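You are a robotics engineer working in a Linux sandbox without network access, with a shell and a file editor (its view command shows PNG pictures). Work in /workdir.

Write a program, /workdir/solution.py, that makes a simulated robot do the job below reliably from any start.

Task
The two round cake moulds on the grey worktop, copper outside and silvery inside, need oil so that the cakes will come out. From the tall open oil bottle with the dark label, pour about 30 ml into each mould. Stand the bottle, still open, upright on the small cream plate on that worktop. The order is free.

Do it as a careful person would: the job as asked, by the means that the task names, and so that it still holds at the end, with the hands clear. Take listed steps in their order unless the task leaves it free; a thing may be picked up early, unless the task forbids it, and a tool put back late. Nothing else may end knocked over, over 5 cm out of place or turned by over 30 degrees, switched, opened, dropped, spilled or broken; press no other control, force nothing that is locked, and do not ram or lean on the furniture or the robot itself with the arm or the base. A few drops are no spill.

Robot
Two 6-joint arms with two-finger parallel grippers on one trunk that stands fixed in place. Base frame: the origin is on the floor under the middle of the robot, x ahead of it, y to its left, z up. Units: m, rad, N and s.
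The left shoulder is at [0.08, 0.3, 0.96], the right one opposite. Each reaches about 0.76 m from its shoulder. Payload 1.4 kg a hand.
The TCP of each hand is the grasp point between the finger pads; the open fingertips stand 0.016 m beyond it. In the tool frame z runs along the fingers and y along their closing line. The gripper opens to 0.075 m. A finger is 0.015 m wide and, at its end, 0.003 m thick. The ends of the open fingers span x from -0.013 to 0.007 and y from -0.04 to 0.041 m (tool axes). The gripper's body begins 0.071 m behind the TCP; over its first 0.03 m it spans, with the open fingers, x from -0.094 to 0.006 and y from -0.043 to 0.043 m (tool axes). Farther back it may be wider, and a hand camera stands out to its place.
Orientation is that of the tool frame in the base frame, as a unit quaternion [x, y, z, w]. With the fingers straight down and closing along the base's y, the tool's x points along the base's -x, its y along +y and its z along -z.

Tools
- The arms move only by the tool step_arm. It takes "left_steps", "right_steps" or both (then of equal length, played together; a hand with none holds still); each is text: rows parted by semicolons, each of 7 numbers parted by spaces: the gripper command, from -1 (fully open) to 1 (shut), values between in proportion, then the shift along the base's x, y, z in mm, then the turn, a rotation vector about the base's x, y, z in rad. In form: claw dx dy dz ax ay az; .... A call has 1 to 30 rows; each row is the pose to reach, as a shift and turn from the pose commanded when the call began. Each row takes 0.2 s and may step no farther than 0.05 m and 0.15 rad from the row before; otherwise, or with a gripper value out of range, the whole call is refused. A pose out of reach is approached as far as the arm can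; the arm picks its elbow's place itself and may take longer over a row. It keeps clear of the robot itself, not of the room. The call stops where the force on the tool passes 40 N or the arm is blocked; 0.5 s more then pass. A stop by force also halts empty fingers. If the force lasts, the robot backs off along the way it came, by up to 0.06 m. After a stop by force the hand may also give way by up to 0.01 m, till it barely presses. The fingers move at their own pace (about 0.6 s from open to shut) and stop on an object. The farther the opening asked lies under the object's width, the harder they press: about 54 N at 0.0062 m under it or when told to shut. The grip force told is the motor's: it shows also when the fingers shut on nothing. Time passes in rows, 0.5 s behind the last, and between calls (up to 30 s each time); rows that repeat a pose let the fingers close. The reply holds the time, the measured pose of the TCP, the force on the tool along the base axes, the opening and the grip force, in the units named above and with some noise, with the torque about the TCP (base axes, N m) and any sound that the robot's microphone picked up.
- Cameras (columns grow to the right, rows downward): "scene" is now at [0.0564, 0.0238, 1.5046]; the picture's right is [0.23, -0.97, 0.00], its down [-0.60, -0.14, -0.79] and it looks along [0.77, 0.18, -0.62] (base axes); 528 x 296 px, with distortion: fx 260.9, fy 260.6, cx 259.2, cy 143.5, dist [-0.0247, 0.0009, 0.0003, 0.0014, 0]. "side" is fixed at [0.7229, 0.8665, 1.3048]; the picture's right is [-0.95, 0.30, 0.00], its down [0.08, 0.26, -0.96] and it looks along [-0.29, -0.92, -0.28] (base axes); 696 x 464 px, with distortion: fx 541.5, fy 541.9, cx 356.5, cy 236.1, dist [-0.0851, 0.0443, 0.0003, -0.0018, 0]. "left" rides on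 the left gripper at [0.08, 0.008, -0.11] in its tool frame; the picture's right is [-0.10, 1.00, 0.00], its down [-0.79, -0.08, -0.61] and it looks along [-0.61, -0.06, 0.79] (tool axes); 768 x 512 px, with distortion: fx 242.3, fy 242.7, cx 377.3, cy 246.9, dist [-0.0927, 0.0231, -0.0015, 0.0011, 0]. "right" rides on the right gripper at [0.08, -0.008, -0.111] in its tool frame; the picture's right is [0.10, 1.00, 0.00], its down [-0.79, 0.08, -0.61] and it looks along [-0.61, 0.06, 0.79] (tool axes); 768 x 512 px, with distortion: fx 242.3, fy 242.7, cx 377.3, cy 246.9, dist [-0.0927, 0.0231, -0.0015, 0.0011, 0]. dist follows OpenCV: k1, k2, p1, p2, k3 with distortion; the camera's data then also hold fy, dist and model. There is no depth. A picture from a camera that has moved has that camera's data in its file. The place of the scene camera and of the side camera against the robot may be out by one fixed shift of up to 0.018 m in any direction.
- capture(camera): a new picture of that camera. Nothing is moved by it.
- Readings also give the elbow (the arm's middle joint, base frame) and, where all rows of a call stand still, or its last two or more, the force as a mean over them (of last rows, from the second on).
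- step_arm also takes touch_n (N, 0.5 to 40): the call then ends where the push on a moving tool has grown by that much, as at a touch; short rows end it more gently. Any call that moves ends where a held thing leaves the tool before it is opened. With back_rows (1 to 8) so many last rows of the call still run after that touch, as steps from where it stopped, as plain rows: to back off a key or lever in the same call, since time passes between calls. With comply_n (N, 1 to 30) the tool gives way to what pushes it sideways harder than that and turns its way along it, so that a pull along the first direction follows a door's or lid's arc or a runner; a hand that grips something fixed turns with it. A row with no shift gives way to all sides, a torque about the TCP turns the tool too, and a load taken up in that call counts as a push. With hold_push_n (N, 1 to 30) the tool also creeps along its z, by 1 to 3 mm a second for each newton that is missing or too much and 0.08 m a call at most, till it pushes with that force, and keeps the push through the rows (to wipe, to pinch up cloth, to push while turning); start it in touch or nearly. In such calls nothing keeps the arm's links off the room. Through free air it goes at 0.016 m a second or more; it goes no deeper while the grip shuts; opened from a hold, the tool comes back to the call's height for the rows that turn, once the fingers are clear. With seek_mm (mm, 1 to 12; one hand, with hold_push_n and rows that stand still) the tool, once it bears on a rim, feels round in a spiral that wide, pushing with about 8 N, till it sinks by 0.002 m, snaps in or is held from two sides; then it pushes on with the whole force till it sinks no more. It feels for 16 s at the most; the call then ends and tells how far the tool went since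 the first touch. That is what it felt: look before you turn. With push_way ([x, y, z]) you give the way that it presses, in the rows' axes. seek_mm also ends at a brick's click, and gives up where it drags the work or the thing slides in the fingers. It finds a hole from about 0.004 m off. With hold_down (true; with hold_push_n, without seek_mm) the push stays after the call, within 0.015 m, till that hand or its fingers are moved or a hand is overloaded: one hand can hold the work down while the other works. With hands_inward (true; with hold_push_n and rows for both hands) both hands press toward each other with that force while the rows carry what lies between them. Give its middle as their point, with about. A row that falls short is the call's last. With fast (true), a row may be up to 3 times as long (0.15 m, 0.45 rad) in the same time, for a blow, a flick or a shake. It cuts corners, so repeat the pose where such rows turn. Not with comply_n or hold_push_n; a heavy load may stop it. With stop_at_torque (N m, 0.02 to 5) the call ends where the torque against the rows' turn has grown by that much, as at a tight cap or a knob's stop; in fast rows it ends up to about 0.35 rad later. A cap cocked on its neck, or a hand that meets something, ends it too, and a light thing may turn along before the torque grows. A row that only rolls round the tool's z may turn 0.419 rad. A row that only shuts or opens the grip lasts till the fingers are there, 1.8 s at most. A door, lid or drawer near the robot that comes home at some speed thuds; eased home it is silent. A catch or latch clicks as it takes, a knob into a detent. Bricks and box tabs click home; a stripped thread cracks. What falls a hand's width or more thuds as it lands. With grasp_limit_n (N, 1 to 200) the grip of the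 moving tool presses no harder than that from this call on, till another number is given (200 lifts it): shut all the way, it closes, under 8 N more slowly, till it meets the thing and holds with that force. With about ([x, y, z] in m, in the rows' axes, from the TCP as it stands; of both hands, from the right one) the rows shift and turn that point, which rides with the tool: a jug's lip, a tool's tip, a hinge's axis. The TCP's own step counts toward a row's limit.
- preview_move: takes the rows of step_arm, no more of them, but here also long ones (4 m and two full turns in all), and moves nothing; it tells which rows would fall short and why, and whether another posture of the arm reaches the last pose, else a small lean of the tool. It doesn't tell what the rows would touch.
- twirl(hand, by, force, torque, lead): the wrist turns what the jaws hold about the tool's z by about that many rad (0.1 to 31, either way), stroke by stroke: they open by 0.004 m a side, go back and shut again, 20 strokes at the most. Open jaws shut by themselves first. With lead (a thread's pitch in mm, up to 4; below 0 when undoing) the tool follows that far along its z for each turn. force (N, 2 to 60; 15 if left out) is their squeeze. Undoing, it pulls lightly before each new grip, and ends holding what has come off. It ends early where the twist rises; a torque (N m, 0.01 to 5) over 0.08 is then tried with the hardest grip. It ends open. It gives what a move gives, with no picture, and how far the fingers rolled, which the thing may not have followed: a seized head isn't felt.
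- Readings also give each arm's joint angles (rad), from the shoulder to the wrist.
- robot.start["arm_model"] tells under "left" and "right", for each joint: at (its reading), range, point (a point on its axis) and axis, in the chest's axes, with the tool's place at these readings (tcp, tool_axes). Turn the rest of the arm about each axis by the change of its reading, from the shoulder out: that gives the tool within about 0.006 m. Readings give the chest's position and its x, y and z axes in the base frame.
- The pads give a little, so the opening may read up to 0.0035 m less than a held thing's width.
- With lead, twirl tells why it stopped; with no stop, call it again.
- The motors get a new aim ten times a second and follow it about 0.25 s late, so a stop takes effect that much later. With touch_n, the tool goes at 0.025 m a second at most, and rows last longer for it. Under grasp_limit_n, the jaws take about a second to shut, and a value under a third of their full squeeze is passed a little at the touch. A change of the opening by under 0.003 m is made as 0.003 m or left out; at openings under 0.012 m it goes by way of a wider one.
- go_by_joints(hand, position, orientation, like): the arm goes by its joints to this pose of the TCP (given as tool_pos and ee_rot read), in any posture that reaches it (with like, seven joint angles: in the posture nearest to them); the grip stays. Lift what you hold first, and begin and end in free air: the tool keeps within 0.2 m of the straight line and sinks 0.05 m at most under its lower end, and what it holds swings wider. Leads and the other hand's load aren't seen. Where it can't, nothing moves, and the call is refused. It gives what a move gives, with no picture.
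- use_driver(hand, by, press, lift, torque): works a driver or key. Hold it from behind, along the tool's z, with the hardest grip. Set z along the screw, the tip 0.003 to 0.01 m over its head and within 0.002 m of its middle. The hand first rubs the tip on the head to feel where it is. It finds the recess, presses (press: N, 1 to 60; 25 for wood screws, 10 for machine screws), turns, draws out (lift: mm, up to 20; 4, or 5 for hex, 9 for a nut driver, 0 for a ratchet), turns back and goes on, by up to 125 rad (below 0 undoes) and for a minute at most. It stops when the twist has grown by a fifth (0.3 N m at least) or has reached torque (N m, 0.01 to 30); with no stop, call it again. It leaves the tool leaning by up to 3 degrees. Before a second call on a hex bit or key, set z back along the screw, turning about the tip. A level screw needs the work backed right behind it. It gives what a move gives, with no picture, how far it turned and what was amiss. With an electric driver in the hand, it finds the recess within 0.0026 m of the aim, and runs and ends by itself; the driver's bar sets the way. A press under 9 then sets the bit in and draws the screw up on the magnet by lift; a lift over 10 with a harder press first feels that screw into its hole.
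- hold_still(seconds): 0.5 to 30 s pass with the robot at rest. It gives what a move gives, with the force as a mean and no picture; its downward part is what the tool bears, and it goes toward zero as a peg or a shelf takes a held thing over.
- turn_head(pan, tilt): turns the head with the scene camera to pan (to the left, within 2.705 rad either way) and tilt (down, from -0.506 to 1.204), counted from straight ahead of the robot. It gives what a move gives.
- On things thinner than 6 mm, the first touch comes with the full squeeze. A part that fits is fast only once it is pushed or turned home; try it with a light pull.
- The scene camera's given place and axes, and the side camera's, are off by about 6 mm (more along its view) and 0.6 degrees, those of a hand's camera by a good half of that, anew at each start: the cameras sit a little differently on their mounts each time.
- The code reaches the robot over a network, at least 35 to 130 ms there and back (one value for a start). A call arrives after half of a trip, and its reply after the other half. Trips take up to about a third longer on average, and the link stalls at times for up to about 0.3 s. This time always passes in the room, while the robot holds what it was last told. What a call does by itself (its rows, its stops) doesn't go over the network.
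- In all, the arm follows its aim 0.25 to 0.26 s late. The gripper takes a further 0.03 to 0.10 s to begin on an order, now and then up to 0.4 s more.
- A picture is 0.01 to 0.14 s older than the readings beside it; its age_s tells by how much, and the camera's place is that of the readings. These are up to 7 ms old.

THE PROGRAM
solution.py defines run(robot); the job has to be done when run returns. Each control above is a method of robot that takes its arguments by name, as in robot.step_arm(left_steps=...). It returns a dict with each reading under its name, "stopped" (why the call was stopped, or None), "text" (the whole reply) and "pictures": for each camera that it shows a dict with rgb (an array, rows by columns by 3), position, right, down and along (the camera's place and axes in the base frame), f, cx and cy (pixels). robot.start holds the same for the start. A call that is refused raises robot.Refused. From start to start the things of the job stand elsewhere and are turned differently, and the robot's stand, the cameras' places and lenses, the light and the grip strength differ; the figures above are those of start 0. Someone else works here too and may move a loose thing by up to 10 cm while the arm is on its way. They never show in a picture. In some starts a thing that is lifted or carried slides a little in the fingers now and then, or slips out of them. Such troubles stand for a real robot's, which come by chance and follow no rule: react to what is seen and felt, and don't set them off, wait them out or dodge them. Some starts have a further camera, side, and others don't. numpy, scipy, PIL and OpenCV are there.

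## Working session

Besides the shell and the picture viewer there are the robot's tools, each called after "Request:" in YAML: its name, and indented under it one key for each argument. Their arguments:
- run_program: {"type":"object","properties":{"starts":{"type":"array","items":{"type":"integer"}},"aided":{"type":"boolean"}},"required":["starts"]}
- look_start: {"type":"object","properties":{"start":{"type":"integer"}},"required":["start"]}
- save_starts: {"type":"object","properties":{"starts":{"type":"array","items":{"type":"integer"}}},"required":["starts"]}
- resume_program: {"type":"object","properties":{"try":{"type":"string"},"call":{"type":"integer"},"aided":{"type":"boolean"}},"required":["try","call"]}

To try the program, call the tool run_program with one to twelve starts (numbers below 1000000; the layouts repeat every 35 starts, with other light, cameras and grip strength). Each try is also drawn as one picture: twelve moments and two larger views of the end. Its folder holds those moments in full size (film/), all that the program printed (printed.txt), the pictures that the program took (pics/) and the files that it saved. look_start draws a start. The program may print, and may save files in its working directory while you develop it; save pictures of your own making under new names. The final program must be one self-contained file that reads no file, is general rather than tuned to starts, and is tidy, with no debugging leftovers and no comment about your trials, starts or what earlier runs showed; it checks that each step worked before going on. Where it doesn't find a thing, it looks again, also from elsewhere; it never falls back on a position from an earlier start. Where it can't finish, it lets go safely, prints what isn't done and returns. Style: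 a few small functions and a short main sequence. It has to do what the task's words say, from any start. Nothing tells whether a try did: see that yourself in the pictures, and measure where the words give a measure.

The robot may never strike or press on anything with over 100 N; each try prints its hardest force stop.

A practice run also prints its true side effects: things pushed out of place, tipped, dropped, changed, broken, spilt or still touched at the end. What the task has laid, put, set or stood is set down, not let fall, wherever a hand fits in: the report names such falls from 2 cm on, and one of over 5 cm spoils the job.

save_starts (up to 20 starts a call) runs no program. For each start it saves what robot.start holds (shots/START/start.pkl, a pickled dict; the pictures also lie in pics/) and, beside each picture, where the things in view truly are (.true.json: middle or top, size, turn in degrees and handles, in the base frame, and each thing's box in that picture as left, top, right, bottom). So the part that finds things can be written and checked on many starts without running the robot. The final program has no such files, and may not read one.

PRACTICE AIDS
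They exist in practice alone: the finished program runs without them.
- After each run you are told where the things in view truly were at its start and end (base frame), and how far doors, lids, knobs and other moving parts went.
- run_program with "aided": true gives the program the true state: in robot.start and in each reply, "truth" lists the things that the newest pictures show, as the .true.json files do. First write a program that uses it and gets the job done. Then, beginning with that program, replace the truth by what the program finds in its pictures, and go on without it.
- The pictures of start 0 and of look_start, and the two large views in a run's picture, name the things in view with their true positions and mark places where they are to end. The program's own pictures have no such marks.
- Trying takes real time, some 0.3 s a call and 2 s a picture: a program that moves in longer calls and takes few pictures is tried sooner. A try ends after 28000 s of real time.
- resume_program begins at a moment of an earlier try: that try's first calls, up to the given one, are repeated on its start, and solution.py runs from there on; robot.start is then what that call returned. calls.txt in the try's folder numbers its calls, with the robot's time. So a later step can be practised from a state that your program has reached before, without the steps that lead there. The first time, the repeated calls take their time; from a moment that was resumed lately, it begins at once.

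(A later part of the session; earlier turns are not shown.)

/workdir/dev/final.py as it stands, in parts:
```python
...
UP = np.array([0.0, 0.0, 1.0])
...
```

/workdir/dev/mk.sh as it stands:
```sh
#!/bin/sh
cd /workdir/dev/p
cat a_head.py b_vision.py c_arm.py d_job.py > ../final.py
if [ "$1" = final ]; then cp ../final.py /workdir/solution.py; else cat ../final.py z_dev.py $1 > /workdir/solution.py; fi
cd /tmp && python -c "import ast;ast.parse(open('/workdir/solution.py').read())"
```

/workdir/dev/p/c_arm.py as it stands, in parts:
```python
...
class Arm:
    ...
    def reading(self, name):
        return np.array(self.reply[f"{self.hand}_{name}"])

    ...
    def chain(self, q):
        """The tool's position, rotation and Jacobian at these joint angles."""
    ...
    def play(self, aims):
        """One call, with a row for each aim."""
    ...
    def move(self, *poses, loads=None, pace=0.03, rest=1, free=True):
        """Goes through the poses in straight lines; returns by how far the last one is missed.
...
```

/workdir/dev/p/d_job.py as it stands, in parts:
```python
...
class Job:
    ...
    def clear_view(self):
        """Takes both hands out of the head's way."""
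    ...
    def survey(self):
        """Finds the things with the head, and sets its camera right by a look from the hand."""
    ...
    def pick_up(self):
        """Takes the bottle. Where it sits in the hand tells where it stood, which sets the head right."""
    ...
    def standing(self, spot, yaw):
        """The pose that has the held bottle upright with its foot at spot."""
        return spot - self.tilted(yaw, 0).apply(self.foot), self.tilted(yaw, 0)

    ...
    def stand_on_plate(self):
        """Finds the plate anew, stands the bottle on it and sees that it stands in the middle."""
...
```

```bash
cd /workdir; cat > dev/p/e4.py <<'EOF'
def experiment(robot):
    job = Job(robot); arm = job.arm
    job.clear_view(); job.survey(); job.pick_up()
    pose = job.standing(job.plate + 0.16 * UP, 0.0)
    def lag(aim, q):
        (p, R, _), (p1, R1, _) = arm.chain(aim), arm.chain(q)
        return '%.0fmm %.1fdeg' % (np.linalg.norm(p - p1) * 1e3, np.degrees((R * R1.inv()).magnitude()))
    def home():
        for _ in range(3):
            try: arm.move(pose, rest=3, free=False); return
            except Trouble: print('home stopped')
    def test(name, ups):
        a0, q0, t0 = arm.aim.copy(), arm.reading('joint angles'), arm.reply['time_s']
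        aims = [a0 + np.radians(u) * np.array([0, -.3, 0, -.3, -.4, 0, 0]) for u in ups]
        try:
            arm.play(aims); res = 'ok'
        except Trouble as t:
            res = 'STOP ' + str(t)[38:45]; arm.aim, arm.adrift = q0, False
        print(name, ups, 'rest', lag(a0, q0), 'peak', lag(aims[int(np.argmax(ups))], q0), res, 'moved', lag(q0, arm.reading('joint angles')), 'dt %.2f' % (arm.reply['time_s'] - t0))
        if res == 'ok': arm.play([a0])
        else: home()
    home(); home()
    for u in (1, 2, 3, 4, 5): test('A', [u])
    for u in (2, 3, 4, 5): test('A', [u] * 6)
    for n in (1, 2, 3, 4, 6): test('B', [5] * n + [0])
    for n in (2, 3, 4, 6): test('C', [5] * n + [0, 0])
    test('D', [0] * 6); test('D', [0] * 5 + [5, 0]); test('D', [0] * 5 + [5, 5, 0]); test('D', [0] * 5 + [5, 5, 5, 0])
    job.stand_on_plate()
EOF
sh dev/mk.sh e4.py
```

```text
(no output)
```

Request:
run_program:
  starts: [2017]
  aided: true

```text
start 2017: the program crashed; ended at 62 s after 26 calls; force stops 0; side effects: none; picture: runs/027_start2017/film.png
truly, at the start (base frame, m): oil bottle middle [0.657, -0.092, 1.059], turned -82.0 degrees; copper cake mould middle [0.59, 0.23, 0.931], turned -90.0 degrees; copper cake mould middle [0.57, 0.05, 0.931], turned -90.0 degrees; dessert plate middle [0.585, -0.244, 0.901], turned -172.0 degrees; lid middle [0.5, -0.07, 0.898], turned -90.0 degrees; cutlery drawer middle [0.656, 0.242, 0.753], slid to 0.0 (shut 0.0, open 0.359); hob four zone key middle [0.504, 0.59, 0.896], slid to -0.0 (shut 0.0, open 0.002); utensil drawer middle [0.656, -0.161, 0.753], slid to 0.0 (shut 0.0, open 0.359); oven temperature dial middle [0.479, 0.6, 0.764], turned to 0.0 degrees (shut 0.0, open 260.0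); lamp button middle [0.765, 0.225, 0.908], slid to -0.0 (shut 0.0, open 0.004); tea towel middle [0.696, -0.357, 1.126], its own corners [[0.659, -0.403, 0.891], [0.601, -0.403, 0.951], [0.693, -0.353, 1.495], [0.661, -0.291, 1.111]], 8% lying open; battery table lamp middle [0.809, 0.225, 1.036], turned -90.0 degrees
truly, at the end (base frame, m): oil bottle middle [0.667, -0.088, 1.059], turned -82.0 degrees; copper cake mould middle [0.59, 0.23, 0.931], turned -90.0 degrees; copper cake mould middle [0.57, 0.05, 0.931], turned -90.0 degrees; dessert plate middle [0.585, -0.244, 0.901], turned -172.0 degrees; lid middle [0.5, -0.07, 0.898], turned -90.0 degrees; kitchen roll middle [0.75, -0.015, 1.002], turned -90.0 degrees; hob four zone key middle [0.504, 0.59, 0.896], slid to -0.0 (shut 0.0, open 0.002); tea towel middle [0.696, -0.357, 1.126], its own corners [[0.659, -0.403, 0.891], [0.601, -0.403, 0.951], [0.693, -0.353, 1.495], [0.661, -0.291, 1.111]], 8% lying open; oven temperature dial middle [0.479, 0.6, 0.764], turned to 0.0 degrees (shut 0.0, open 260.0); bottle stopper middle [0.825, -0.1, 0.909], turned -90.0 degrees; utensil drawer middle [0.656, -0.161, 0.753], slid to 0.0 (shut 0.0, open 0.359); mug middle [0.856, -0.223, 0.942], turned -70.0 degrees; dark tray middle [0.88, -0.19, 0.898], turned -90.0 degrees; tall glass middle [0.9, 0.05, 0.955], turned -90.0 degrees; tall glass middle [0.93, -0.025, 0.955], turned -90.0 degrees; battery table lamp middle [0.809, 0.225, 1.036], turned -90.0 degrees
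truly, parts that move: cutlery drawer slides from 0 (shut) to 359 (open) mm: 0 at the start, 0 to 0 on the way, 0 at the end; hob four zone key slides from 0 (shut) to 2 (open) mm: -0 at the start, -0 to -0 on the way, -0 at the end; utensil drawer slides from 0 (shut) to 359 (open) mm: 0 at the start, 0 to 0 on the way, 0 at the end; oven temperature dial turns from 0 (shut) to 260 (open) degrees: 0 at the start, 0 to 0 on the way, 0 at the end; lamp button slides from 0 (shut) to 4 (open) mm: -0 at the start, -0 to -0 on the way, -0 at the end
Traceback (most recent call last):
  File "solution.py", line 942, in run
    try: (experiment if 'experiment' in globals() else _run)(Spy(robot))
         ~~~~~~~~~~~~~~~~~~~~~~~~~~~~~~~~~~~~~~~~~~~~~~~~~~~^^^^^^^^^^^^
  File "solution.py", line 946, in experiment
    job.clear_view(); job.survey(); job.pick_up()
                                    ~~~~~~~~~~~^^
  File "solution.py", line 910, in g
    r = f(*a, **k)
  File "solution.py", line 658, in pick_up
    self.lift(yaw)
    ~~~~~~~~~^^^^^
  File "solution.py", line 638, in lift
    self.arm.move(self.arm.pose(), above, loads=[1, 1], pace=0.012, free=False)
    ~~~~~~~~~~~~~^^^^^^^^^^^^^^^^^^^^^^^^^^^^^^^^^^^^^^^^^^^^^^^^^^^^^^^^^^^^^^
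  File "solution.py", line 910, in g
    r = f(*a, **k)
  File "solution.py", line 458, in move
    self.send(aims + aims[-1:] * 2 + [self.aim_for(q, self.load, -self.LIFTING)] * rest)
    ~~~~~~~~~^^^^^^^^^^^^^^^^^^^^^^^^^^^^^^^^^^^^^^^^^^^^^^^^^^^^^^^^^^^^^^^^^^^^^^^^^^^
  File "solution.py", line 910, in g
    r = f(*a, **k)
  File "solution.py", line 437, in send
    self.play(path[first:first + 30])
    ~~~~~~~~~^^^^^^^^^^^^^^^^^^^^^^^^
  File "solution.py", line 427, in play
    raise Trouble(f"the {self.hand} arm was stopped: {self.reply['stopped']}")
<run_path>.Trouble: the right arm was stopped: stopped in row 14 (right hand): the arm was blocked; the commanded pose is now the measured one
```

```bash
cd /workdir; cat dev/p/a_head.py dev/p/c_arm.py
```

```text
"""Pours 30 ml of oil into each of two cake moulds, then stands the bottle on the plate.

The right hand takes the bottle from the side and pours by rolling its wrist, a dash at a time.
After each dash the hand's camera reads the oil level against the edge of the bottle's label.
Lengths are in m, angles in rad and volumes in ml. A pose is a pair (position, rotation).
"""
from itertools import product

import cv2
import numpy as np
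from scipy.ndimage import maximum_filter1d
from scipy.spatial.transform import Rotation as Rot

UP = np.array([0.0, 0.0, 1.0])
DOSE = 30.0
WORKTOP = 0.89
MOULD_HEIGHT = 0.082
PLATE_FLOOR = 0.005

# The bottle: outline as (height, radius), the label's edges and half of the angle that it covers.
PROFILE = np.array([[0, 0.028], [0.005, 0.031], [0.21, 0.031], [0.225, 0.0295], [0.24, 0.025],
                    [0.255, 0.018], [0.27, 0.0125], [0.338, 0.012]])
HEIGHT, NECK, SHOULDER, RADIUS, BORE, WEIGHT = 0.338, 0.28, 0.22, 0.031, 0.029, 5.6
LABEL_LOW, LABEL_HIGH, LABEL_WRAP = 0.053, 0.187, np.radians(100)

# The grip: high and steep enough to keep the hand's camera off the worktop.
GRIP_HEIGHT, GRIP_DEPTH, GRIP_PITCH = 0.122, 0.003, np.radians(7)
MAX_SLIDE = 0.018
CARRY_HEIGHT, POUR_HEIGHT, POUR_LEAN = WORKTOP + 0.24, WORKTOP + 0.175, -0.1
DASH_ROWS = 6
ATTEMPTS = 10
ML_PER_M = np.pi * BORE ** 2 * 1e6


class Trouble(Exception):
    """A step didn't work out."""


def unit(a):
    return a / np.linalg.norm(a, axis=-1, keepdims=True)


def apart(a, b):
    """The distance between two places as seen from above."""
    return np.linalg.norm((a - b)[:2])


def heading(yaw):
    return np.array([np.cos(yaw), np.sin(yaw), 0.0])


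def level(yaw, pitch):
    """Tool rotation with the fingers along yaw, pitched down, and the camera below them."""
    return Rot.from_euler("ZY", [yaw, pitch + np.pi / 2])


def grid(centre, half, step):
    """Points around centre, as far as half (one value for each axis) to either side."""
    spans = [np.arange(-round(h / step), round(h / step) + 1) * step for h in half]
    return centre + np.stack(np.meshgrid(*spans), -1).reshape(-1, 3)


# ---------------------------------------------------------------- the arm

class Arm:
    """An arm that is steered by its joints, so as to allow for their sag, friction and reading errors."""

    STIFFNESS = np.array([80, 88, 90, 94, 12, 10, 10.0])
    FRICTION = np.radians([[0.35, 0.7, 0, 0.7, 0.7, 0.7, 0.35], [0, 0.35, 0, 0.35, 0.25, 0.1, 0]])
    LIFTING = np.array([1, -1, 0, -1, -1, 1, 1])

    def __init__(self, robot, hand):
        self.robot, self.hand, self.reply = robot, hand, robot.start
        self.model = {key: np.array(value) for key, value in robot.start["arm_model"][hand].items()}
        self.chest = np.array(robot.start["chest position"])
        self.shoulder = self.chest + self.model["point"][0]
        self.grip = -1
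        self.load = 0                 # the share of the bottle's weight that the hand bears
        self.bias = np.zeros(7)       # true joint angles less their readings
        self.trim = np.zeros((2, 7))  # learnt addition to the aims: without load, and for the load
        self.mount = None             # true place of the hand's camera less the given one
        self.aim = self.joints()
        self.adrift = False           # whether a stop has replaced the aim by one that is only roughly known

    def reading(self, name):
        return np.array(self.reply[f"{self.hand}_{name}"])

    def joints(self):
        return self.reading("joint angles") + self.bias

    def pose(self):
        return self.chain(self.joints())[:2]

    def chain(self, q):
        """The tool's position, rotation and Jacobian at these joint angles."""
        R, shift, axes, points = np.eye(3), self.chest, [], []
        turns = Rot.from_rotvec(self.model["axis"] * (q - self.model["at"])[:, None]).as_matrix()
        for axis, point, turn in zip(self.model["axis"], self.model["point"], turns):
            axes.append(R @ axis)
            points.append(R @ point + shift)
            R, shift = R @ turn, shift + R @ (point - turn @ point)
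        p = R @ self.model["tcp"] + shift
        return p, Rot.from_matrix(R @ self.model["tool_axes"].T), np.c_[np.cross(axes, p - points), axes].T

    def solve(self, pose, q):
        """Joint angles near q for a pose, or None where it is out of reach."""
        low, high = self.model["range"].T + np.outer([1, -1], [0.1, 0.1, 0, 0.1, 0.15, 0.1, 0.1])
        low[3] = 0.45
        for _ in range(30):
            p, R, J = self.chain(q)
            error = np.r_[pose[0] - p, (pose[1] * R.inv()).as_rotvec()]
            if np.abs(error).max() < 1e-4:
                return q
            step = J.T @ np.linalg.solve(J @ J.T + 1e-4 * np.eye(6), error)
            q = np.clip(q + step / max(1, np.abs(step).max() / 0.4), low, high)
        return None

    def reaches(self, pose):
        return self.solve(pose, self.joints()) is not None

    def within_reach(self, p, R):
        """The pose, drawn in toward the shoulder as far as it takes to reach it."""
        inward = unit((self.shoulder - p) * [1, 1, 0])
        pull = next((d for d in np.arange(0, 0.2, 0.005) if self.reaches((p + (d - 0.003) * inward, R))), 0)
        return p + pull * inward, R

    def aim_for(self, q, load, way):
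        """The aim that brings the loaded joints to q as they turn the given way."""
        sag = load * WEIGHT * self.chain(q)[2][2] / self.STIFFNESS
        return q - self.bias + sag + np.dot([1, load], self.trim + way * self.FRICTION)

    def play(self, aims):
        """One call, with a row for each aim."""
        p0, R0, _ = self.chain(self.aim)
        rows = [(self.grip, *(p - p0) * 1000, *(R * R0.inv()).as_rotvec()) for p, R, _ in map(self.chain, aims)]
        text = ";".join(" ".join(f"{x:.5f}" for x in row) for row in rows)
        self.reply, self.aim = self.robot.step_arm(**{f"{self.hand}_steps": text}), aims[-1]
        if self.reply["stopped"]:
            self.aim, self.adrift = self.reading("joint angles"), True
            raise Trouble(f"the {self.hand} arm was stopped: {self.reply['stopped']}")

    def send(self, aims):
        """Plays the aims, with more between those that lie farther apart than a row may step."""
        path = [self.aim]
        for aim in aims:
            (pa, Ra, _), (pb, Rb, _) = self.chain(path[-1]), self.chain(aim)
            parts = 1 + int(max(np.linalg.norm(pb - pa) / 0.044, (Rb * Ra.inv()).magnitude() / 0.14))
            path.extend(np.linspace(path[-1], aim, parts + 1)[1:])
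        for first in range(1, len(path), 30):
            self.play(path[first:first + 30])

    def move(self, *poses, loads=None, pace=0.03, rest=1, free=True):
        """Goes through the poses in straight lines; returns by how far the last one is missed.

        At the end the aims are eased until the joints' friction bears part of the load: the arm
        then rests in the same way each time, and close enough to its aim not to count as blocked.
        """
        q, (p0, R0), load0, way, aims = self.joints(), self.pose(), self.load, -self.LIFTING, []
        for (p, R), load in zip(poses, loads or [load0] * len(poses)):
            turn = (R * R0.inv()).as_rotvec()
            rows = 1 + int(max(np.linalg.norm(p - p0) / pace, np.linalg.norm(turn) / 0.115, 4 * abs(load - load0)))
            for f in np.linspace(0, 1, min(rows, 20 // len(poses)) + 1)[1:]:
                step = self.solve((p0 + f * (p - p0), Rot.from_rotvec(f * turn) * R0), q)
                if step is not None:
                    q, way = step, np.where(np.abs(step - q) > 1e-3, np.sign(step - q), way)
                    aims.append(self.aim_for(q, load0 + f * (load - load0), way))
            if step is None:
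                raise Trouble(f"a pose is out of the {self.hand} arm's reach")
            p0, R0, load0 = p, R, load
        self.load = load0
        self.send(aims + aims[-1:] * 2 + [self.aim_for(q, self.load, -self.LIFTING)] * rest)
        miss = np.linalg.norm(self.pose()[0] - p0)
        if free and self.adrift:
            self.aim, self.adrift = self.aim + self.joints() - q, False
        elif free and miss > 0.045:
            self.adrift = True
            raise Trouble(f"the {self.hand} hand didn't get where it was sent")
        elif free:
            self.trim[self.load] += 0.7 * (q - self.joints())
        return miss

    def settle(self, pose, within, **how):
        for _ in range(4):
            if self.move(pose, **how) < within:
                break

    def roll(self, angles):
        """Turns the last joint alone, to these angles from where it is, a row for each."""
        self.send(self.aim + np.outer(angles, np.eye(7)[6]))

    def set_grip(self, grip):
        self.grip = grip
        self.send([self.aim] * 6)

    def look(self, keep=True):
        """A view from the hand, set right by the room's edges; keep takes that for the wrist's bias."""
        view = View(self.robot.capture(camera=self.hand)["pictures"][self.hand])
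        view.into(self.reading("tool_pos"), Rot.from_quat(self.reading("ee_rot")))
        span = 8 if self.mount is None else 3
        if self.mount is None:
            self.mount = mount_error(view)
        view.at = view.at + self.mount
        p, R, J = self.chain(self.joints())
        view.out_of(p, R)
        turn, wrist = squaring_turn(view, span, from_hand=True), J[3:, 4:]
        view.into(p, R)
        bias = np.r_[np.zeros(4), np.linalg.solve(wrist.T @ wrist + 0.003 * np.eye(3), wrist.T @ turn)]
        view.tool = self.chain(self.joints() + bias)[0], Rot.from_rotvec(turn) * R
        view.out_of(*view.tool)
        self.bias = self.bias + keep * bias
        return view


class Head:
    """Finds things with the scene camera."""

    AIMS = ((0.0, 0.72), (0.2, 0.8), (-0.2, 0.65))
    # For each kind: its score, and the least that counts on the whole worktop and near a former place.
    KINDS = {"bottle": (bottle_score, 0.28, 0.28),
             "mould": (mould_score, 0.6, 0.45),
             "plate": (plate_score, 0.55, 0.22)}

    def __init__(self, robot):
        self.robot, self.aim, self.turn, self.shift = robot, None, None, np.zeros(3)

    def look(self, aim):
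        if aim != self.aim:
            self.robot.turn_head(pan=aim[0], tilt=aim[1])
        view = View(self.robot.capture(camera="scene")["pictures"]["scene"])
        if aim != self.aim:
            self.aim, self.turn = aim, Rot.from_rotvec(squaring_turn(view, 4, from_hand=False))
        view.at, view.axes = view.at + self.shift, self.turn * view.axes
        return view

    def find(self, kind, near=None, count=1):
        """The places of so many things of a kind: on the whole worktop, or near a former place."""
        score, least = self.KINDS[kind][0], self.KINDS[kind][1 if near is None else 2]
        area = ((0.67, 0.0, WORKTOP), (0.2, 0.52)) if near is None else (near, (0.11, 0.11))
        for aim in self.AIMS:
            places, scores = zip(*search(self.look(aim), score, *area, count))
            if min(scores) > least:
                return sorted(places, key=lambda place: place[1])
        raise Trouble(f"the {kind} wasn't found")
```

```bash
cd /workdir; cat dev/p/d_job.py; cat dev/p/z_dev.py; cat dev/p/e4.py; cat dev/mk.sh
```

```text
# ---------------------------------------------------------------- the job

def tilt_to_pour(left, wanted):
    """About the tilt at which a dash pours so much, with so much left in the bottle."""
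    return np.radians(100.1 - 0.06 * left + 1.07 * np.sqrt(max(wanted, 0)))


class Mould:
    def __init__(self, place):
        self.place, self.oil, self.visits = place, 0.0, 0

    def done(self):
        return self.oil > DOSE - 2.5


class Job:
    def __init__(self, robot):
        self.robot, self.arm, self.head = robot, Arm(robot, "right"), Head(robot)
        self.moulds, self.plate, self.on_plate = [], None, False
        self.bottle = None            # where the bottle stands or last stood; None if it is lost
        self.sighted = None           # where the head has seen it
        self.facing = 0.0             # which way its label faces
        self.foot = self.axis = None  # the held bottle, in the tool frame
        self.left = 135.0             # the oil in it, as last seen
        self.unmeasured = None        # the last dash, until it is booked: mould, tilt and the oil before
        self.late = 0.0               # how much more tilt than expected the oil needs

    # Finding things

    def park(self):
        self.arm.move((np.array([0.33, -0.4, 1.1]), level(0.4, 0.35)))

    def clear_view(self):
        """Takes both hands out of the head's way."""
        left = Arm(self.robot, "left")
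        down = left.pose()[1]
        left.move((np.array([0.31, 0.33, 0.95]), down), (np.array([0.26, 0.46, 0.97]), down))
        self.arm.move((np.array([0.31, -0.36, 0.98]), self.arm.pose()[1]))
        self.park()
        self.arm.look()

    def survey(self):
        """Finds the things with the head, and sets its camera right by a look from the hand."""
        self.park()
        (bottle,), (plate,) = self.head.find("bottle"), self.head.find("plate")
        moulds = self.head.find("mould", count=2)
        self.arm.move((np.array([0.39, bottle[1] - 0.07, 1.11]), level(0.2, 0.8)))
        view, shifts = self.arm.look(), []
        for place, score in zip([plate, *moulds], (plate_score, mould_score, mould_score)):
            (seen, fit), = search(view, score, place, (0.035, 0.035))
            if fit > 0.5:
                shifts.append(seen - place)
        shift = np.mean(shifts, 0) if shifts else 0
        self.head.shift = self.head.shift + shift
        self.bottle = self.sighted = bottle + shift
        self.plate, self.moulds = plate + shift, [Mould(place + shift) for place in moulds]

    def see_bottle(self):
        """Refines the standing bottle's place by a look from the hand."""
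        view, guess = self.arm.look(), self.bottle
        _, foot, _ = fit_standing(view, guess, np.arange(-0.11, 0.07, 0.003), np.linspace(-0.018, 0.018, 5))
        score, foot, self.facing = fit_standing(view, foot, np.arange(-0.004, 0.004, 0.0007), [0])
        moved = apart(foot, guess) > 0.03
        self.bottle = foot if score > (0.45 if moved else 0.16) else None
        if moved or self.bottle is None:
            raise Trouble("the bottle isn't where it was")

    # Holding the bottle

    def approach_yaw(self, spot):
        """A handy direction to come from, within reach, that keeps the hand's camera clear of the moulds."""
        def cost(yaw):
            track = spot - np.outer(np.linspace(0.08, 0.32, 9), heading(yaw))
            gap = min(np.linalg.norm(track - mould.place, axis=1).min() for mould in self.moulds)
            near = self.arm.reaches((spot + 0.025 * heading(yaw) + GRIP_HEIGHT * UP, level(yaw, GRIP_PITCH)))
            return abs(yaw - 0.6 * np.arctan2(away[1], away[0])) + 30 * max(0, 0.135 - gap) + 0.4 * (not near)

        away = spot - self.arm.shoulder
        return min(np.arange(-0.6, 1.0, 0.05), key=cost)

    def before(self, yaw, gap):
        """The pose that has the open hand so far in front of the standing bottle."""
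        height = GRIP_HEIGHT + max(0.11 * gap - 0.004, 0)
        return self.bottle - gap * heading(yaw) + height * UP, level(yaw, GRIP_PITCH)

    def grasp(self, yaw):
        """Closes in on the bottle, looking again at each step, and shuts the fingers on it."""
        for gap in (0.21, 0.13, 0.06):
            self.arm.settle(self.before(yaw, gap), 0.008)
            self.see_bottle()
        self.arm.settle(self.before(yaw, 0.05), 0.0025)
        gaps = np.arange(-GRIP_DEPTH, 0.006, 0.002)
        gap = next((gap for gap in gaps if self.arm.reaches(self.before(yaw, gap - 0.002))), 0.006)
        self.arm.settle(self.before(yaw, gap), 0.004, pace=0.012)
        self.arm.set_grip(1)
        if not 0.055 < self.arm.reading("opening") < 0.066:
            self.bottle = None
            raise Trouble("the fingers didn't close on the bottle")

    def lift(self, yaw):
        """Lifts the bottle straight up, seeing to its hold on the way. One that slips is stood down again."""
        p, R = self.arm.pose()
        try:
            for z in (p[2] + 0.055, CARRY_HEIGHT):
                above = self.arm.within_reach(np.r_[p[:2], z], R)
                self.arm.move(self.arm.pose(), above, loads=[1, 1], pace=0.012, free=False)
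                if self.arm.pose()[0][2] > z + 0.025:
                    raise Trouble("the hand has come up without the bottle's weight")
                self.check_hold(self.arm.look())
        except Trouble:
            if self.holding():
                self.lower(self.bottle, yaw)
            raise
        self.arm.move((above[0] - 0.09 * heading(yaw), R))

    def pick_up(self):
        """Takes the bottle. Where it sits in the hand tells where it stood, which sets the head right."""
        if self.bottle is None:
            self.park()
            self.bottle = self.sighted = self.head.find("bottle")[0]
        yaw = self.approach_yaw(self.bottle)
        self.grasp(yaw)
        p, R = self.arm.pose()
        self.foot, self.axis = R.inv().apply(self.bottle - p) * [1, 0, 1], unit(R.inv().apply(UP) * [1, 0, 1])
        self.on_plate = False
        self.lift(yaw)
        stood = p + R.apply(self.foot + 0.07 * self.axis)
        if apart(stood, self.sighted) < 0.025:
            self.head.shift = self.head.shift + (stood - self.sighted) * [1, 1, 0]
            self.sighted = stood

    def holding(self):
        """Whether the fingers have the bottle, if only by its neck."""
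        return self.foot is not None and self.arm.reading("opening") > 0.015

    def check_hold(self, view):
        """Sees by its outline and the label's edge how the bottle sits in the fingers now."""
        if self.arm.reading("opening") < 0.055:
            self.foot = -NECK * self.axis
            raise Trouble("the bottle has slipped")
        view.into(*view.tool)
        grip = -self.foot @ self.axis
        middle, self.axis = Cylinder(view, self.foot, self.axis).refitted(grip - 0.09, grip - 0.008)
        grips = np.arange(max(GRIP_HEIGHT - 0.007, grip - 0.012), GRIP_HEIGHT + 0.03, 0.00005)
        edge = Cylinder(view, middle, self.axis).label_edge(self.facing, LABEL_LOW - grips)
        grip = grips[edge.argmax()] if edge.max() > 0.22 else SHOULDER
        self.foot = middle - grip * self.axis
        if grip > GRIP_HEIGHT + MAX_SLIDE or not -0.025 < middle[2] < 0.009:
            raise Trouble("the bottle has slid in the fingers")
        return Cylinder(view, self.foot, self.axis)

    def tilt(self):
        return np.arccos(self.arm.pose()[1].apply(self.axis * [1, 0, 1])[2])

    def tilted(self, yaw, tilt, lean=0.0):
        """The tool's rotation that tilts the held bottle to the left of yaw, and leans it away."""
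        return Rot.from_euler("ZYX", [yaw, lean, -tilt]) * level(0, np.arctan2(-self.axis[2], -self.axis[0]))

    def standing(self, spot, yaw):
        """The pose that has the held bottle upright with its foot at spot."""
        return spot - self.tilted(yaw, 0).apply(self.foot), self.tilted(yaw, 0)

    # Pouring

    def over(self, mould, tilt):
        """The hand's place and yaw for pouring: over the mould's middle, or as near it as the arm gets."""
        inward = unit((self.arm.shoulder - mould.place) * [1, 1, 0])
        for short, yaw in product(np.arange(0, 0.058, 0.003), (-0.15, -0.05, 0.05)):
            R = self.tilted(yaw, tilt, POUR_LEAN)
            p = np.r_[(mould.place + short * inward - R.apply(self.foot + HEIGHT * self.axis))[:2], POUR_HEIGHT]
            if self.arm.reaches((p, R)):
                return p, yaw
        raise Trouble("a mould is out of reach")

    def read_level(self, mould, tilt):
        """One reading of the oil in the bottle, with the camera about as high as the level last seen."""
        below = -self.foot @ self.axis - 0.063 - self.left / ML_PER_M
        p, yaw = self.over(mould, np.pi / 2)
        R = self.tilted(yaw, tilt, np.clip(-below * np.cos(tilt) / 0.11 - 0.04, -0.3, 0))
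        p = np.r_[p[:2] + 0.015 * unit((self.arm.shoulder - p)[:2]), CARRY_HEIGHT]
        self.arm.move(self.arm.within_reach(p, R), rest=4)
        view, levels = self.arm.look(keep=False), np.arange(0.01, 0.1, 0.0001)
        edge = self.check_hold(view).oil_edge(view.tool[1].inv().apply(UP), levels)
        return levels[edge.argmax()] * ML_PER_M if edge.max() > 0.06 else None

    def oil_left(self, mould):
        """The oil in the bottle, by two readings at different tilts that agree."""
        readings = []
        for tilt in np.radians([48, 40, 55, 33, 44]):
            volume = self.read_level(mould, tilt)
            if volume is None or self.unmeasured and not -5 < self.unmeasured[2] - volume < 45:
                continue
            for other in readings:
                if abs(other - volume) < 3:
                    return (other + volume) / 2
            readings.append(volume)
            self.left = min(self.left, volume)
        raise Trouble("the oil's level can't be read")

    def measure(self, mould):
        """Reads the bottle, books what the last dash has poured and learns from that."""
        self.left = self.oil_left(mould)
        if self.unmeasured:
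            (served, tilt, before), self.unmeasured = self.unmeasured, None
            served.oil += before - self.left
            self.late += 0.4 * (tilt - self.late - tilt_to_pour(before, before - self.left))

    def aim_at(self, mould, tilt):
        """Holds the bottle's mouth over the mould, and follows if the head finds the mould elsewhere."""
        for _ in range(4):
            p, yaw = self.over(mould, tilt)
            self.arm.move((p, self.tilted(yaw, tilt, POUR_LEAN)))
            self.check_hold(self.arm.look())
            p, yaw = self.over(mould, tilt)
            self.arm.settle((p, self.tilted(yaw, tilt, POUR_LEAN)), 0.006)
            former, (mould.place,) = mould.place, self.head.find("mould", mould.place)
            if apart(mould.place, former) < 0.012:
                return
        raise Trouble("a mould's place stays unsure")

    def dash(self, mould, tilt):
        """Tips the bottle over the mould for a moment."""
        self.aim_at(mould, tilt - np.radians(7))
        self.arm.roll([self.tilt() - tilt + np.radians(5)] * 3)
        self.unmeasured, self.left = (mould, tilt, self.left), self.left - 10
        self.arm.roll([self.tilt() - tilt] * DASH_ROWS + [np.radians(5)])

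    def oil(self, mould):
        """Pours dash by dash until the mould has its dose."""
        mould.visits += 1
        for _ in range(10):
            self.measure(mould)
            if mould.done():
                return
            wanted = min(0.65 * (DOSE - mould.oil), 12)
            self.dash(mould, tilt_to_pour(self.left, wanted) + self.late)
        raise Trouble("the oil doesn't flow")

    # Putting the bottle down

    def carry_to(self, spot, yaw):
        """Brings the bottle upright above spot, with its foot higher than the moulds."""
        if self.tilt() > np.radians(85):
            self.arm.roll([np.radians(15)])
        p, R = self.arm.pose()
        goal = self.arm.within_reach(*self.standing(spot + (MOULD_HEIGHT + 0.035) * UP, yaw))
        self.arm.move(self.arm.within_reach(np.r_[p[:2], goal[0][2]], R), goal)

    def set_down(self, spot, yaw):
        """Brings the bottle close over spot and stands it there."""
        self.arm.move(*(self.arm.within_reach(*self.standing(spot + z * UP, yaw)) for z in (0.1, 0.04)))
        self.arm.look()
        self.arm.settle(self.arm.within_reach(*self.standing(spot + 0.025 * UP, yaw)), 0.005)
        self.lower(spot, yaw)

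    def lower(self, spot, yaw):
        """Lowers the bottle until the hand no longer follows, eases it onto its foot and lets go."""
        p, R = self.standing(spot, yaw)
        for z in np.arange(self.arm.pose()[0][2] - 0.015, spot[2] + GRIP_HEIGHT - 0.05, -0.012):
            self.arm.move(self.arm.within_reach(np.r_[p[:2], z], R), pace=0.012, free=False)
            if self.arm.pose()[0][2] > z + 0.007:
                break
        rest = self.arm.within_reach(self.arm.pose()[0], R)
        self.arm.move(rest, rest, loads=[0.5, 0], free=False)
        self.arm.look()
        self.bottle = spot
        self.let_go()

    def let_go(self):
        """Opens the hand and draws it straight back."""
        self.arm.set_grip(-1)
        self.foot = self.axis = None
        p, R = self.arm.pose()
        back = -unit(R.apply([0, 0, 1]) * [1, 1, 0]) * np.clip(p[0] - 0.34, 0, 0.15)
        self.arm.move((p + 0.4 * back, R), (p + back + 0.015 * UP, R), loads=[0, 0], pace=0.015, free=False)

    def stand_on_plate(self):
        """Finds the plate anew, stands the bottle on it and sees that it stands in the middle."""
        yaw = self.approach_yaw(self.plate)
        self.carry_to(self.plate - 0.14 * heading(yaw + 0.9), yaw)
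        (self.plate,) = self.head.find("plate", self.plate)
        yaw = self.approach_yaw(self.plate)
        self.set_down(self.plate + PLATE_FLOOR * UP, yaw)
        self.arm.settle(self.before(yaw, 0.16), 0.008)
        self.see_bottle()
        self.park()
        (self.plate,) = self.head.find("plate", self.plate)
        if apart(self.bottle, self.plate) > 0.03:
            raise Trouble("the bottle stands off the plate's middle")
        self.on_plate = True

    # The whole

    def recover(self):
        """Frees the hand for a fresh grip, and looks for the moulds, which it may have hidden."""
        if self.holding():
            self.stand_on_plate()
            for mould in self.moulds:
                (mould.place,) = self.head.find("mould", mould.place)
        elif self.plate is not None:
            self.let_go()

    def put_back(self):
        if self.holding():
            yaw = self.approach_yaw(self.bottle)
            self.carry_to(self.bottle, yaw)
            self.set_down(self.bottle, yaw)

    def work(self):
        if self.arm.mount is None:
            self.clear_view()
        if not self.moulds:
            self.survey()
        if self.undone():
            self.pick_up()
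            for mould in sorted(self.moulds, key=lambda mould: mould.visits):
                if not mould.done():
                    self.oil(mould)
            self.stand_on_plate()

    def undone(self):
        parts = [f"a mould has only {mould.oil:.0f} ml" for mould in self.moulds if not mould.done()]
        if not self.moulds:
            parts.append("no oil is poured")
        if not self.on_plate:
            parts.append("the bottle isn't on the plate")
        return parts


def succeeds(robot, *steps):
    try:
        for step in steps:
            step()
    except (Trouble, robot.Refused) as trouble:
        print(f"Trouble: {trouble}.")
        return False
    return True


def run(robot):
    job = Job(robot)
    if not any(succeeds(robot, job.recover, job.work) for _ in range(ATTEMPTS)):
        for step in (job.recover, job.put_back, job.park):
            succeeds(robot, step)
    if job.undone():
        print("Not done: " + "; ".join(job.undone()) + ".")
    else:
        print("Done. The moulds got " + " and ".join(f"{mould.oil:.1f}" for mould in job.moulds) + " ml.")


# ================= dev hooks
import pickle, functools
np.set_printoptions(precision=1, suppress=True, linewidth=200)
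LOG = []; OUT = open('trace.txt', 'w'); NOW = {'t': 0, 'truth': {}}
def T(*a): print('%6.1f' % NOW['t'], *a, file=OUT, flush=True)
class Spy:
    def __init__(s, robot): s.robot = robot; s.start = robot.start; s.Refused = robot.Refused; s.n = 0
    def __getattr__(s, name):
        def call(**kw):
            r = getattr(s.robot, name)(**kw); s.n += 1
            NOW['t'] = r.get('time_s', NOW['t']); NOW['n'] = s.n
            for t in r.get('truth') or []:
                if t['name'] in ('oil bottle', 'dessert plate', 'copper cake mould'): NOW['truth'].setdefault(t['name'], []).append(t)
            if name == 'capture':
                NOW['pic'] = len([l for l in LOG if l['kind'] == 'pic'])
                LOG.append(dict(kind='pic', cam=kw['camera'], tag='c%d t%.0f' % (s.n, NOW['t']), pic=r['pictures'][kw['camera']], truth=r.get('truth')))
                NOW['last'] = r.get('truth') or []
            else: LOG.append(dict(kind=name, kw=kw, r={k: v for k, v in r.items() if k not in ('text', 'truth')}))
            return r
        return call
def tru(name): return [t for t in NOW.get('last', []) if name in t['name']]
def terr(p, name): return min([(p - t['centre'])[:2] * 1e3 for t in tru(name)] or [np.full(2, np.nan)], key=np.linalg.norm)
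def hook(owner, name, after=None, before=None):
    f = owner[name] if isinstance(owner, dict) else getattr(owner, name)
    @functools.wraps(f)
    def g(*a, **k):
        if before: before(*a, **k)
        r = f(*a, **k)
        if after: after(r, *a, **k)
        return r
    if isinstance(owner, dict): owner[name] = g
    else: setattr(owner, name, g)
def _sent(r, s, aims):
    p, R, _ = s.chain(s.aim); p1, R1, _ = s.chain(s.reading('joint angles'))
    NOW['lag'] = 'lag %2.0f %4.1f' % (np.linalg.norm(p - p1) * 1e3, np.degrees((R * R1.inv()).magnitude()))
    LOG[-1].update(aim=s.aim.copy(), load=s.load, bias=s.bias.copy(), trim=s.trim.copy())
def _moved(r, s, *poses, **k):
    p, R = s.pose(); q = s.solve(poses[-1], s.joints()); q = s.joints() if q is None else q
    T('c%d' % NOW['n'], 'move', s.hand[0], s.load, '%.3f %.3f %.3f' % tuple(poses[-1][0]), 'err', (p - poses[-1][0]) * 1e3, np.degrees((R * poses[-1][1].inv()).as_rotvec()), 'dq', np.degrees(s.joints() - q)[[0, 1, 3, 4, 5, 6]], NOW['lag'], 'op %.1f' % (s.reading('opening') * 1e3))
def _looked(v, s, keep=True):
    LOG[-1].update(at=v.at.copy(), axes=v.axes.as_quat(), tool=(v.tool[0], v.tool[1].as_quat()))
    b = tru('oil bottle')
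    T('c%d' % NOW['n'], 'look pic', NOW['pic'], 'bias', np.degrees(s.bias[4:]), '' if keep else np.degrees((v.tool[1] * s.pose()[1].inv()).as_rotvec()), *[(t['centre'], t['tilt'], t['foot_top_z']) for t in b])
def _held(r, s, view): T('   hold grip %.1f z %.1f y %.1f pitch %.1f roll %.1f' % (-s.foot @ s.axis * 1e3, (s.foot - s.axis * (s.foot @ s.axis))[2] * 1e3, (s.foot - s.axis * (s.foot @ s.axis))[1] * 1e3, np.degrees(np.arctan2(-s.axis[2], -s.axis[0])), np.degrees(s.axis[1])))
def _pre_hold(s, view): [l for l in LOG if l['kind'] == 'pic'][-1].update(foot=s.foot.copy(), axis=s.axis.copy(), facing=s.facing)
def peaks(e, x, gap): k = e.argmax(); return x[k], e[k], e[np.abs(x - x[k]) > gap].max()
hook(Arm, 'send', _sent); hook(Arm, 'move', _moved); hook(Arm, 'look', _looked); hook(Job, 'check_hold', _held, _pre_hold)
hook(globals(), 'mount_error', lambda r, v: T('mount', r * 1e3))
hook(globals(), 'search', lambda r, v, f, c, h, n=1: T('   search pic', NOW['pic'], f.__name__, *['%.3f %.3f e%s %.2f' % (*p[:2], terr(p, f.__name__.split('_')[0].replace('bottle', 'oil bottle')), s) for p, s in r]))
hook(globals(), 'fit_standing', lambda r, v, g, d, sd: len(d) < 30 and T('   standing e', terr(r[1], 'oil bottle'), 'z %.4f phi %.0f sc %.2f' % (r[1][2], np.degrees(r[2]), r[0])))
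hook(Cylinder, 'label_edge', lambda r, s, f, z: T('   label %.4f %.2f/%.2f' % peaks(r, z, 0.003)))
hook(Cylinder, 'oil_edge', lambda r, s, up, z: T('   oil %.1f %.2f/%.2f' % peaks(r, z * np.pi * BORE ** 2 * 1e6, 10)))
hook(Job, 'oil_left', lambda r, s, m: T('LEFT %.1f' % r))
hook(Job, 'dash', lambda r, s, m, t: T('c%d DASH aim %.2f late %.2f' % (NOW['n'], np.degrees(t), np.degrees(s.late)), NOW['lag']))
for _n in ('survey', 'pick_up', 'lower', 'let_go', 'stand_on_plate', 'recover'): hook(Job, _n, before=lambda *a, _n=_n: T('==', _n))
_init = Trouble.__init__
Trouble.__init__ = lambda s, m: (T('TROUBLE', m), _init(s, m))[1]
_run = run
def run(robot):
    try: (experiment if 'experiment' in globals() else _run)(Spy(robot))
    finally: pickle.dump(LOG, open('log.pkl', 'wb'))
def experiment(robot):
    job = Job(robot); arm = job.arm
    job.clear_view(); job.survey(); job.pick_up()
    pose = job.standing(job.plate + 0.16 * UP, 0.0)
    def lag(aim, q):
        (p, R, _), (p1, R1, _) = arm.chain(aim), arm.chain(q)
        return '%.0fmm %.1fdeg' % (np.linalg.norm(p - p1) * 1e3, np.degrees((R * R1.inv()).magnitude()))
    def home():
        for _ in range(3):
            try: arm.move(pose, rest=3, free=False); return
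            except Trouble: print('home stopped')
    def test(name, ups):
        a0, q0, t0 = arm.aim.copy(), arm.reading('joint angles'), arm.reply['time_s']
        aims = [a0 + np.radians(u) * np.array([0, -.3, 0, -.3, -.4, 0, 0]) for u in ups]
        try:
            arm.play(aims); res = 'ok'
        except Trouble as t:
            res = 'STOP ' + str(t)[38:45]; arm.aim, arm.adrift = q0, False
        print(name, ups, 'rest', lag(a0, q0), 'peak', lag(aims[int(np.argmax(ups))], q0), res, 'moved', lag(q0, arm.reading('joint angles')), 'dt %.2f' % (arm.reply['time_s'] - t0))
        if res == 'ok': arm.play([a0])
        else: home()
    home(); home()
    for u in (1, 2, 3, 4, 5): test('A', [u])
    for u in (2, 3, 4, 5): test('A', [u] * 6)
    for n in (1, 2, 3, 4, 6): test('B', [5] * n + [0])
    for n in (2, 3, 4, 6): test('C', [5] * n + [0, 0])
    test('D', [0] * 6); test('D', [0] * 5 + [5, 0]); test('D', [0] * 5 + [5, 5, 0]); test('D', [0] * 5 + [5, 5, 5, 0])
    job.stand_on_plate()
#!/bin/sh
cd /workdir/dev/p
cat a_head.py b_vision.py c_arm.py d_job.py > ../final.py
if [ "$1" = final ]; then cp ../final.py /workdir/solution.py; else cat ../final.py z_dev.py $1 > /workdir/solution.py; fi
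cd /tmp && python -c "import ast;ast.parse(open('/workdir/solution.py').read())"
```

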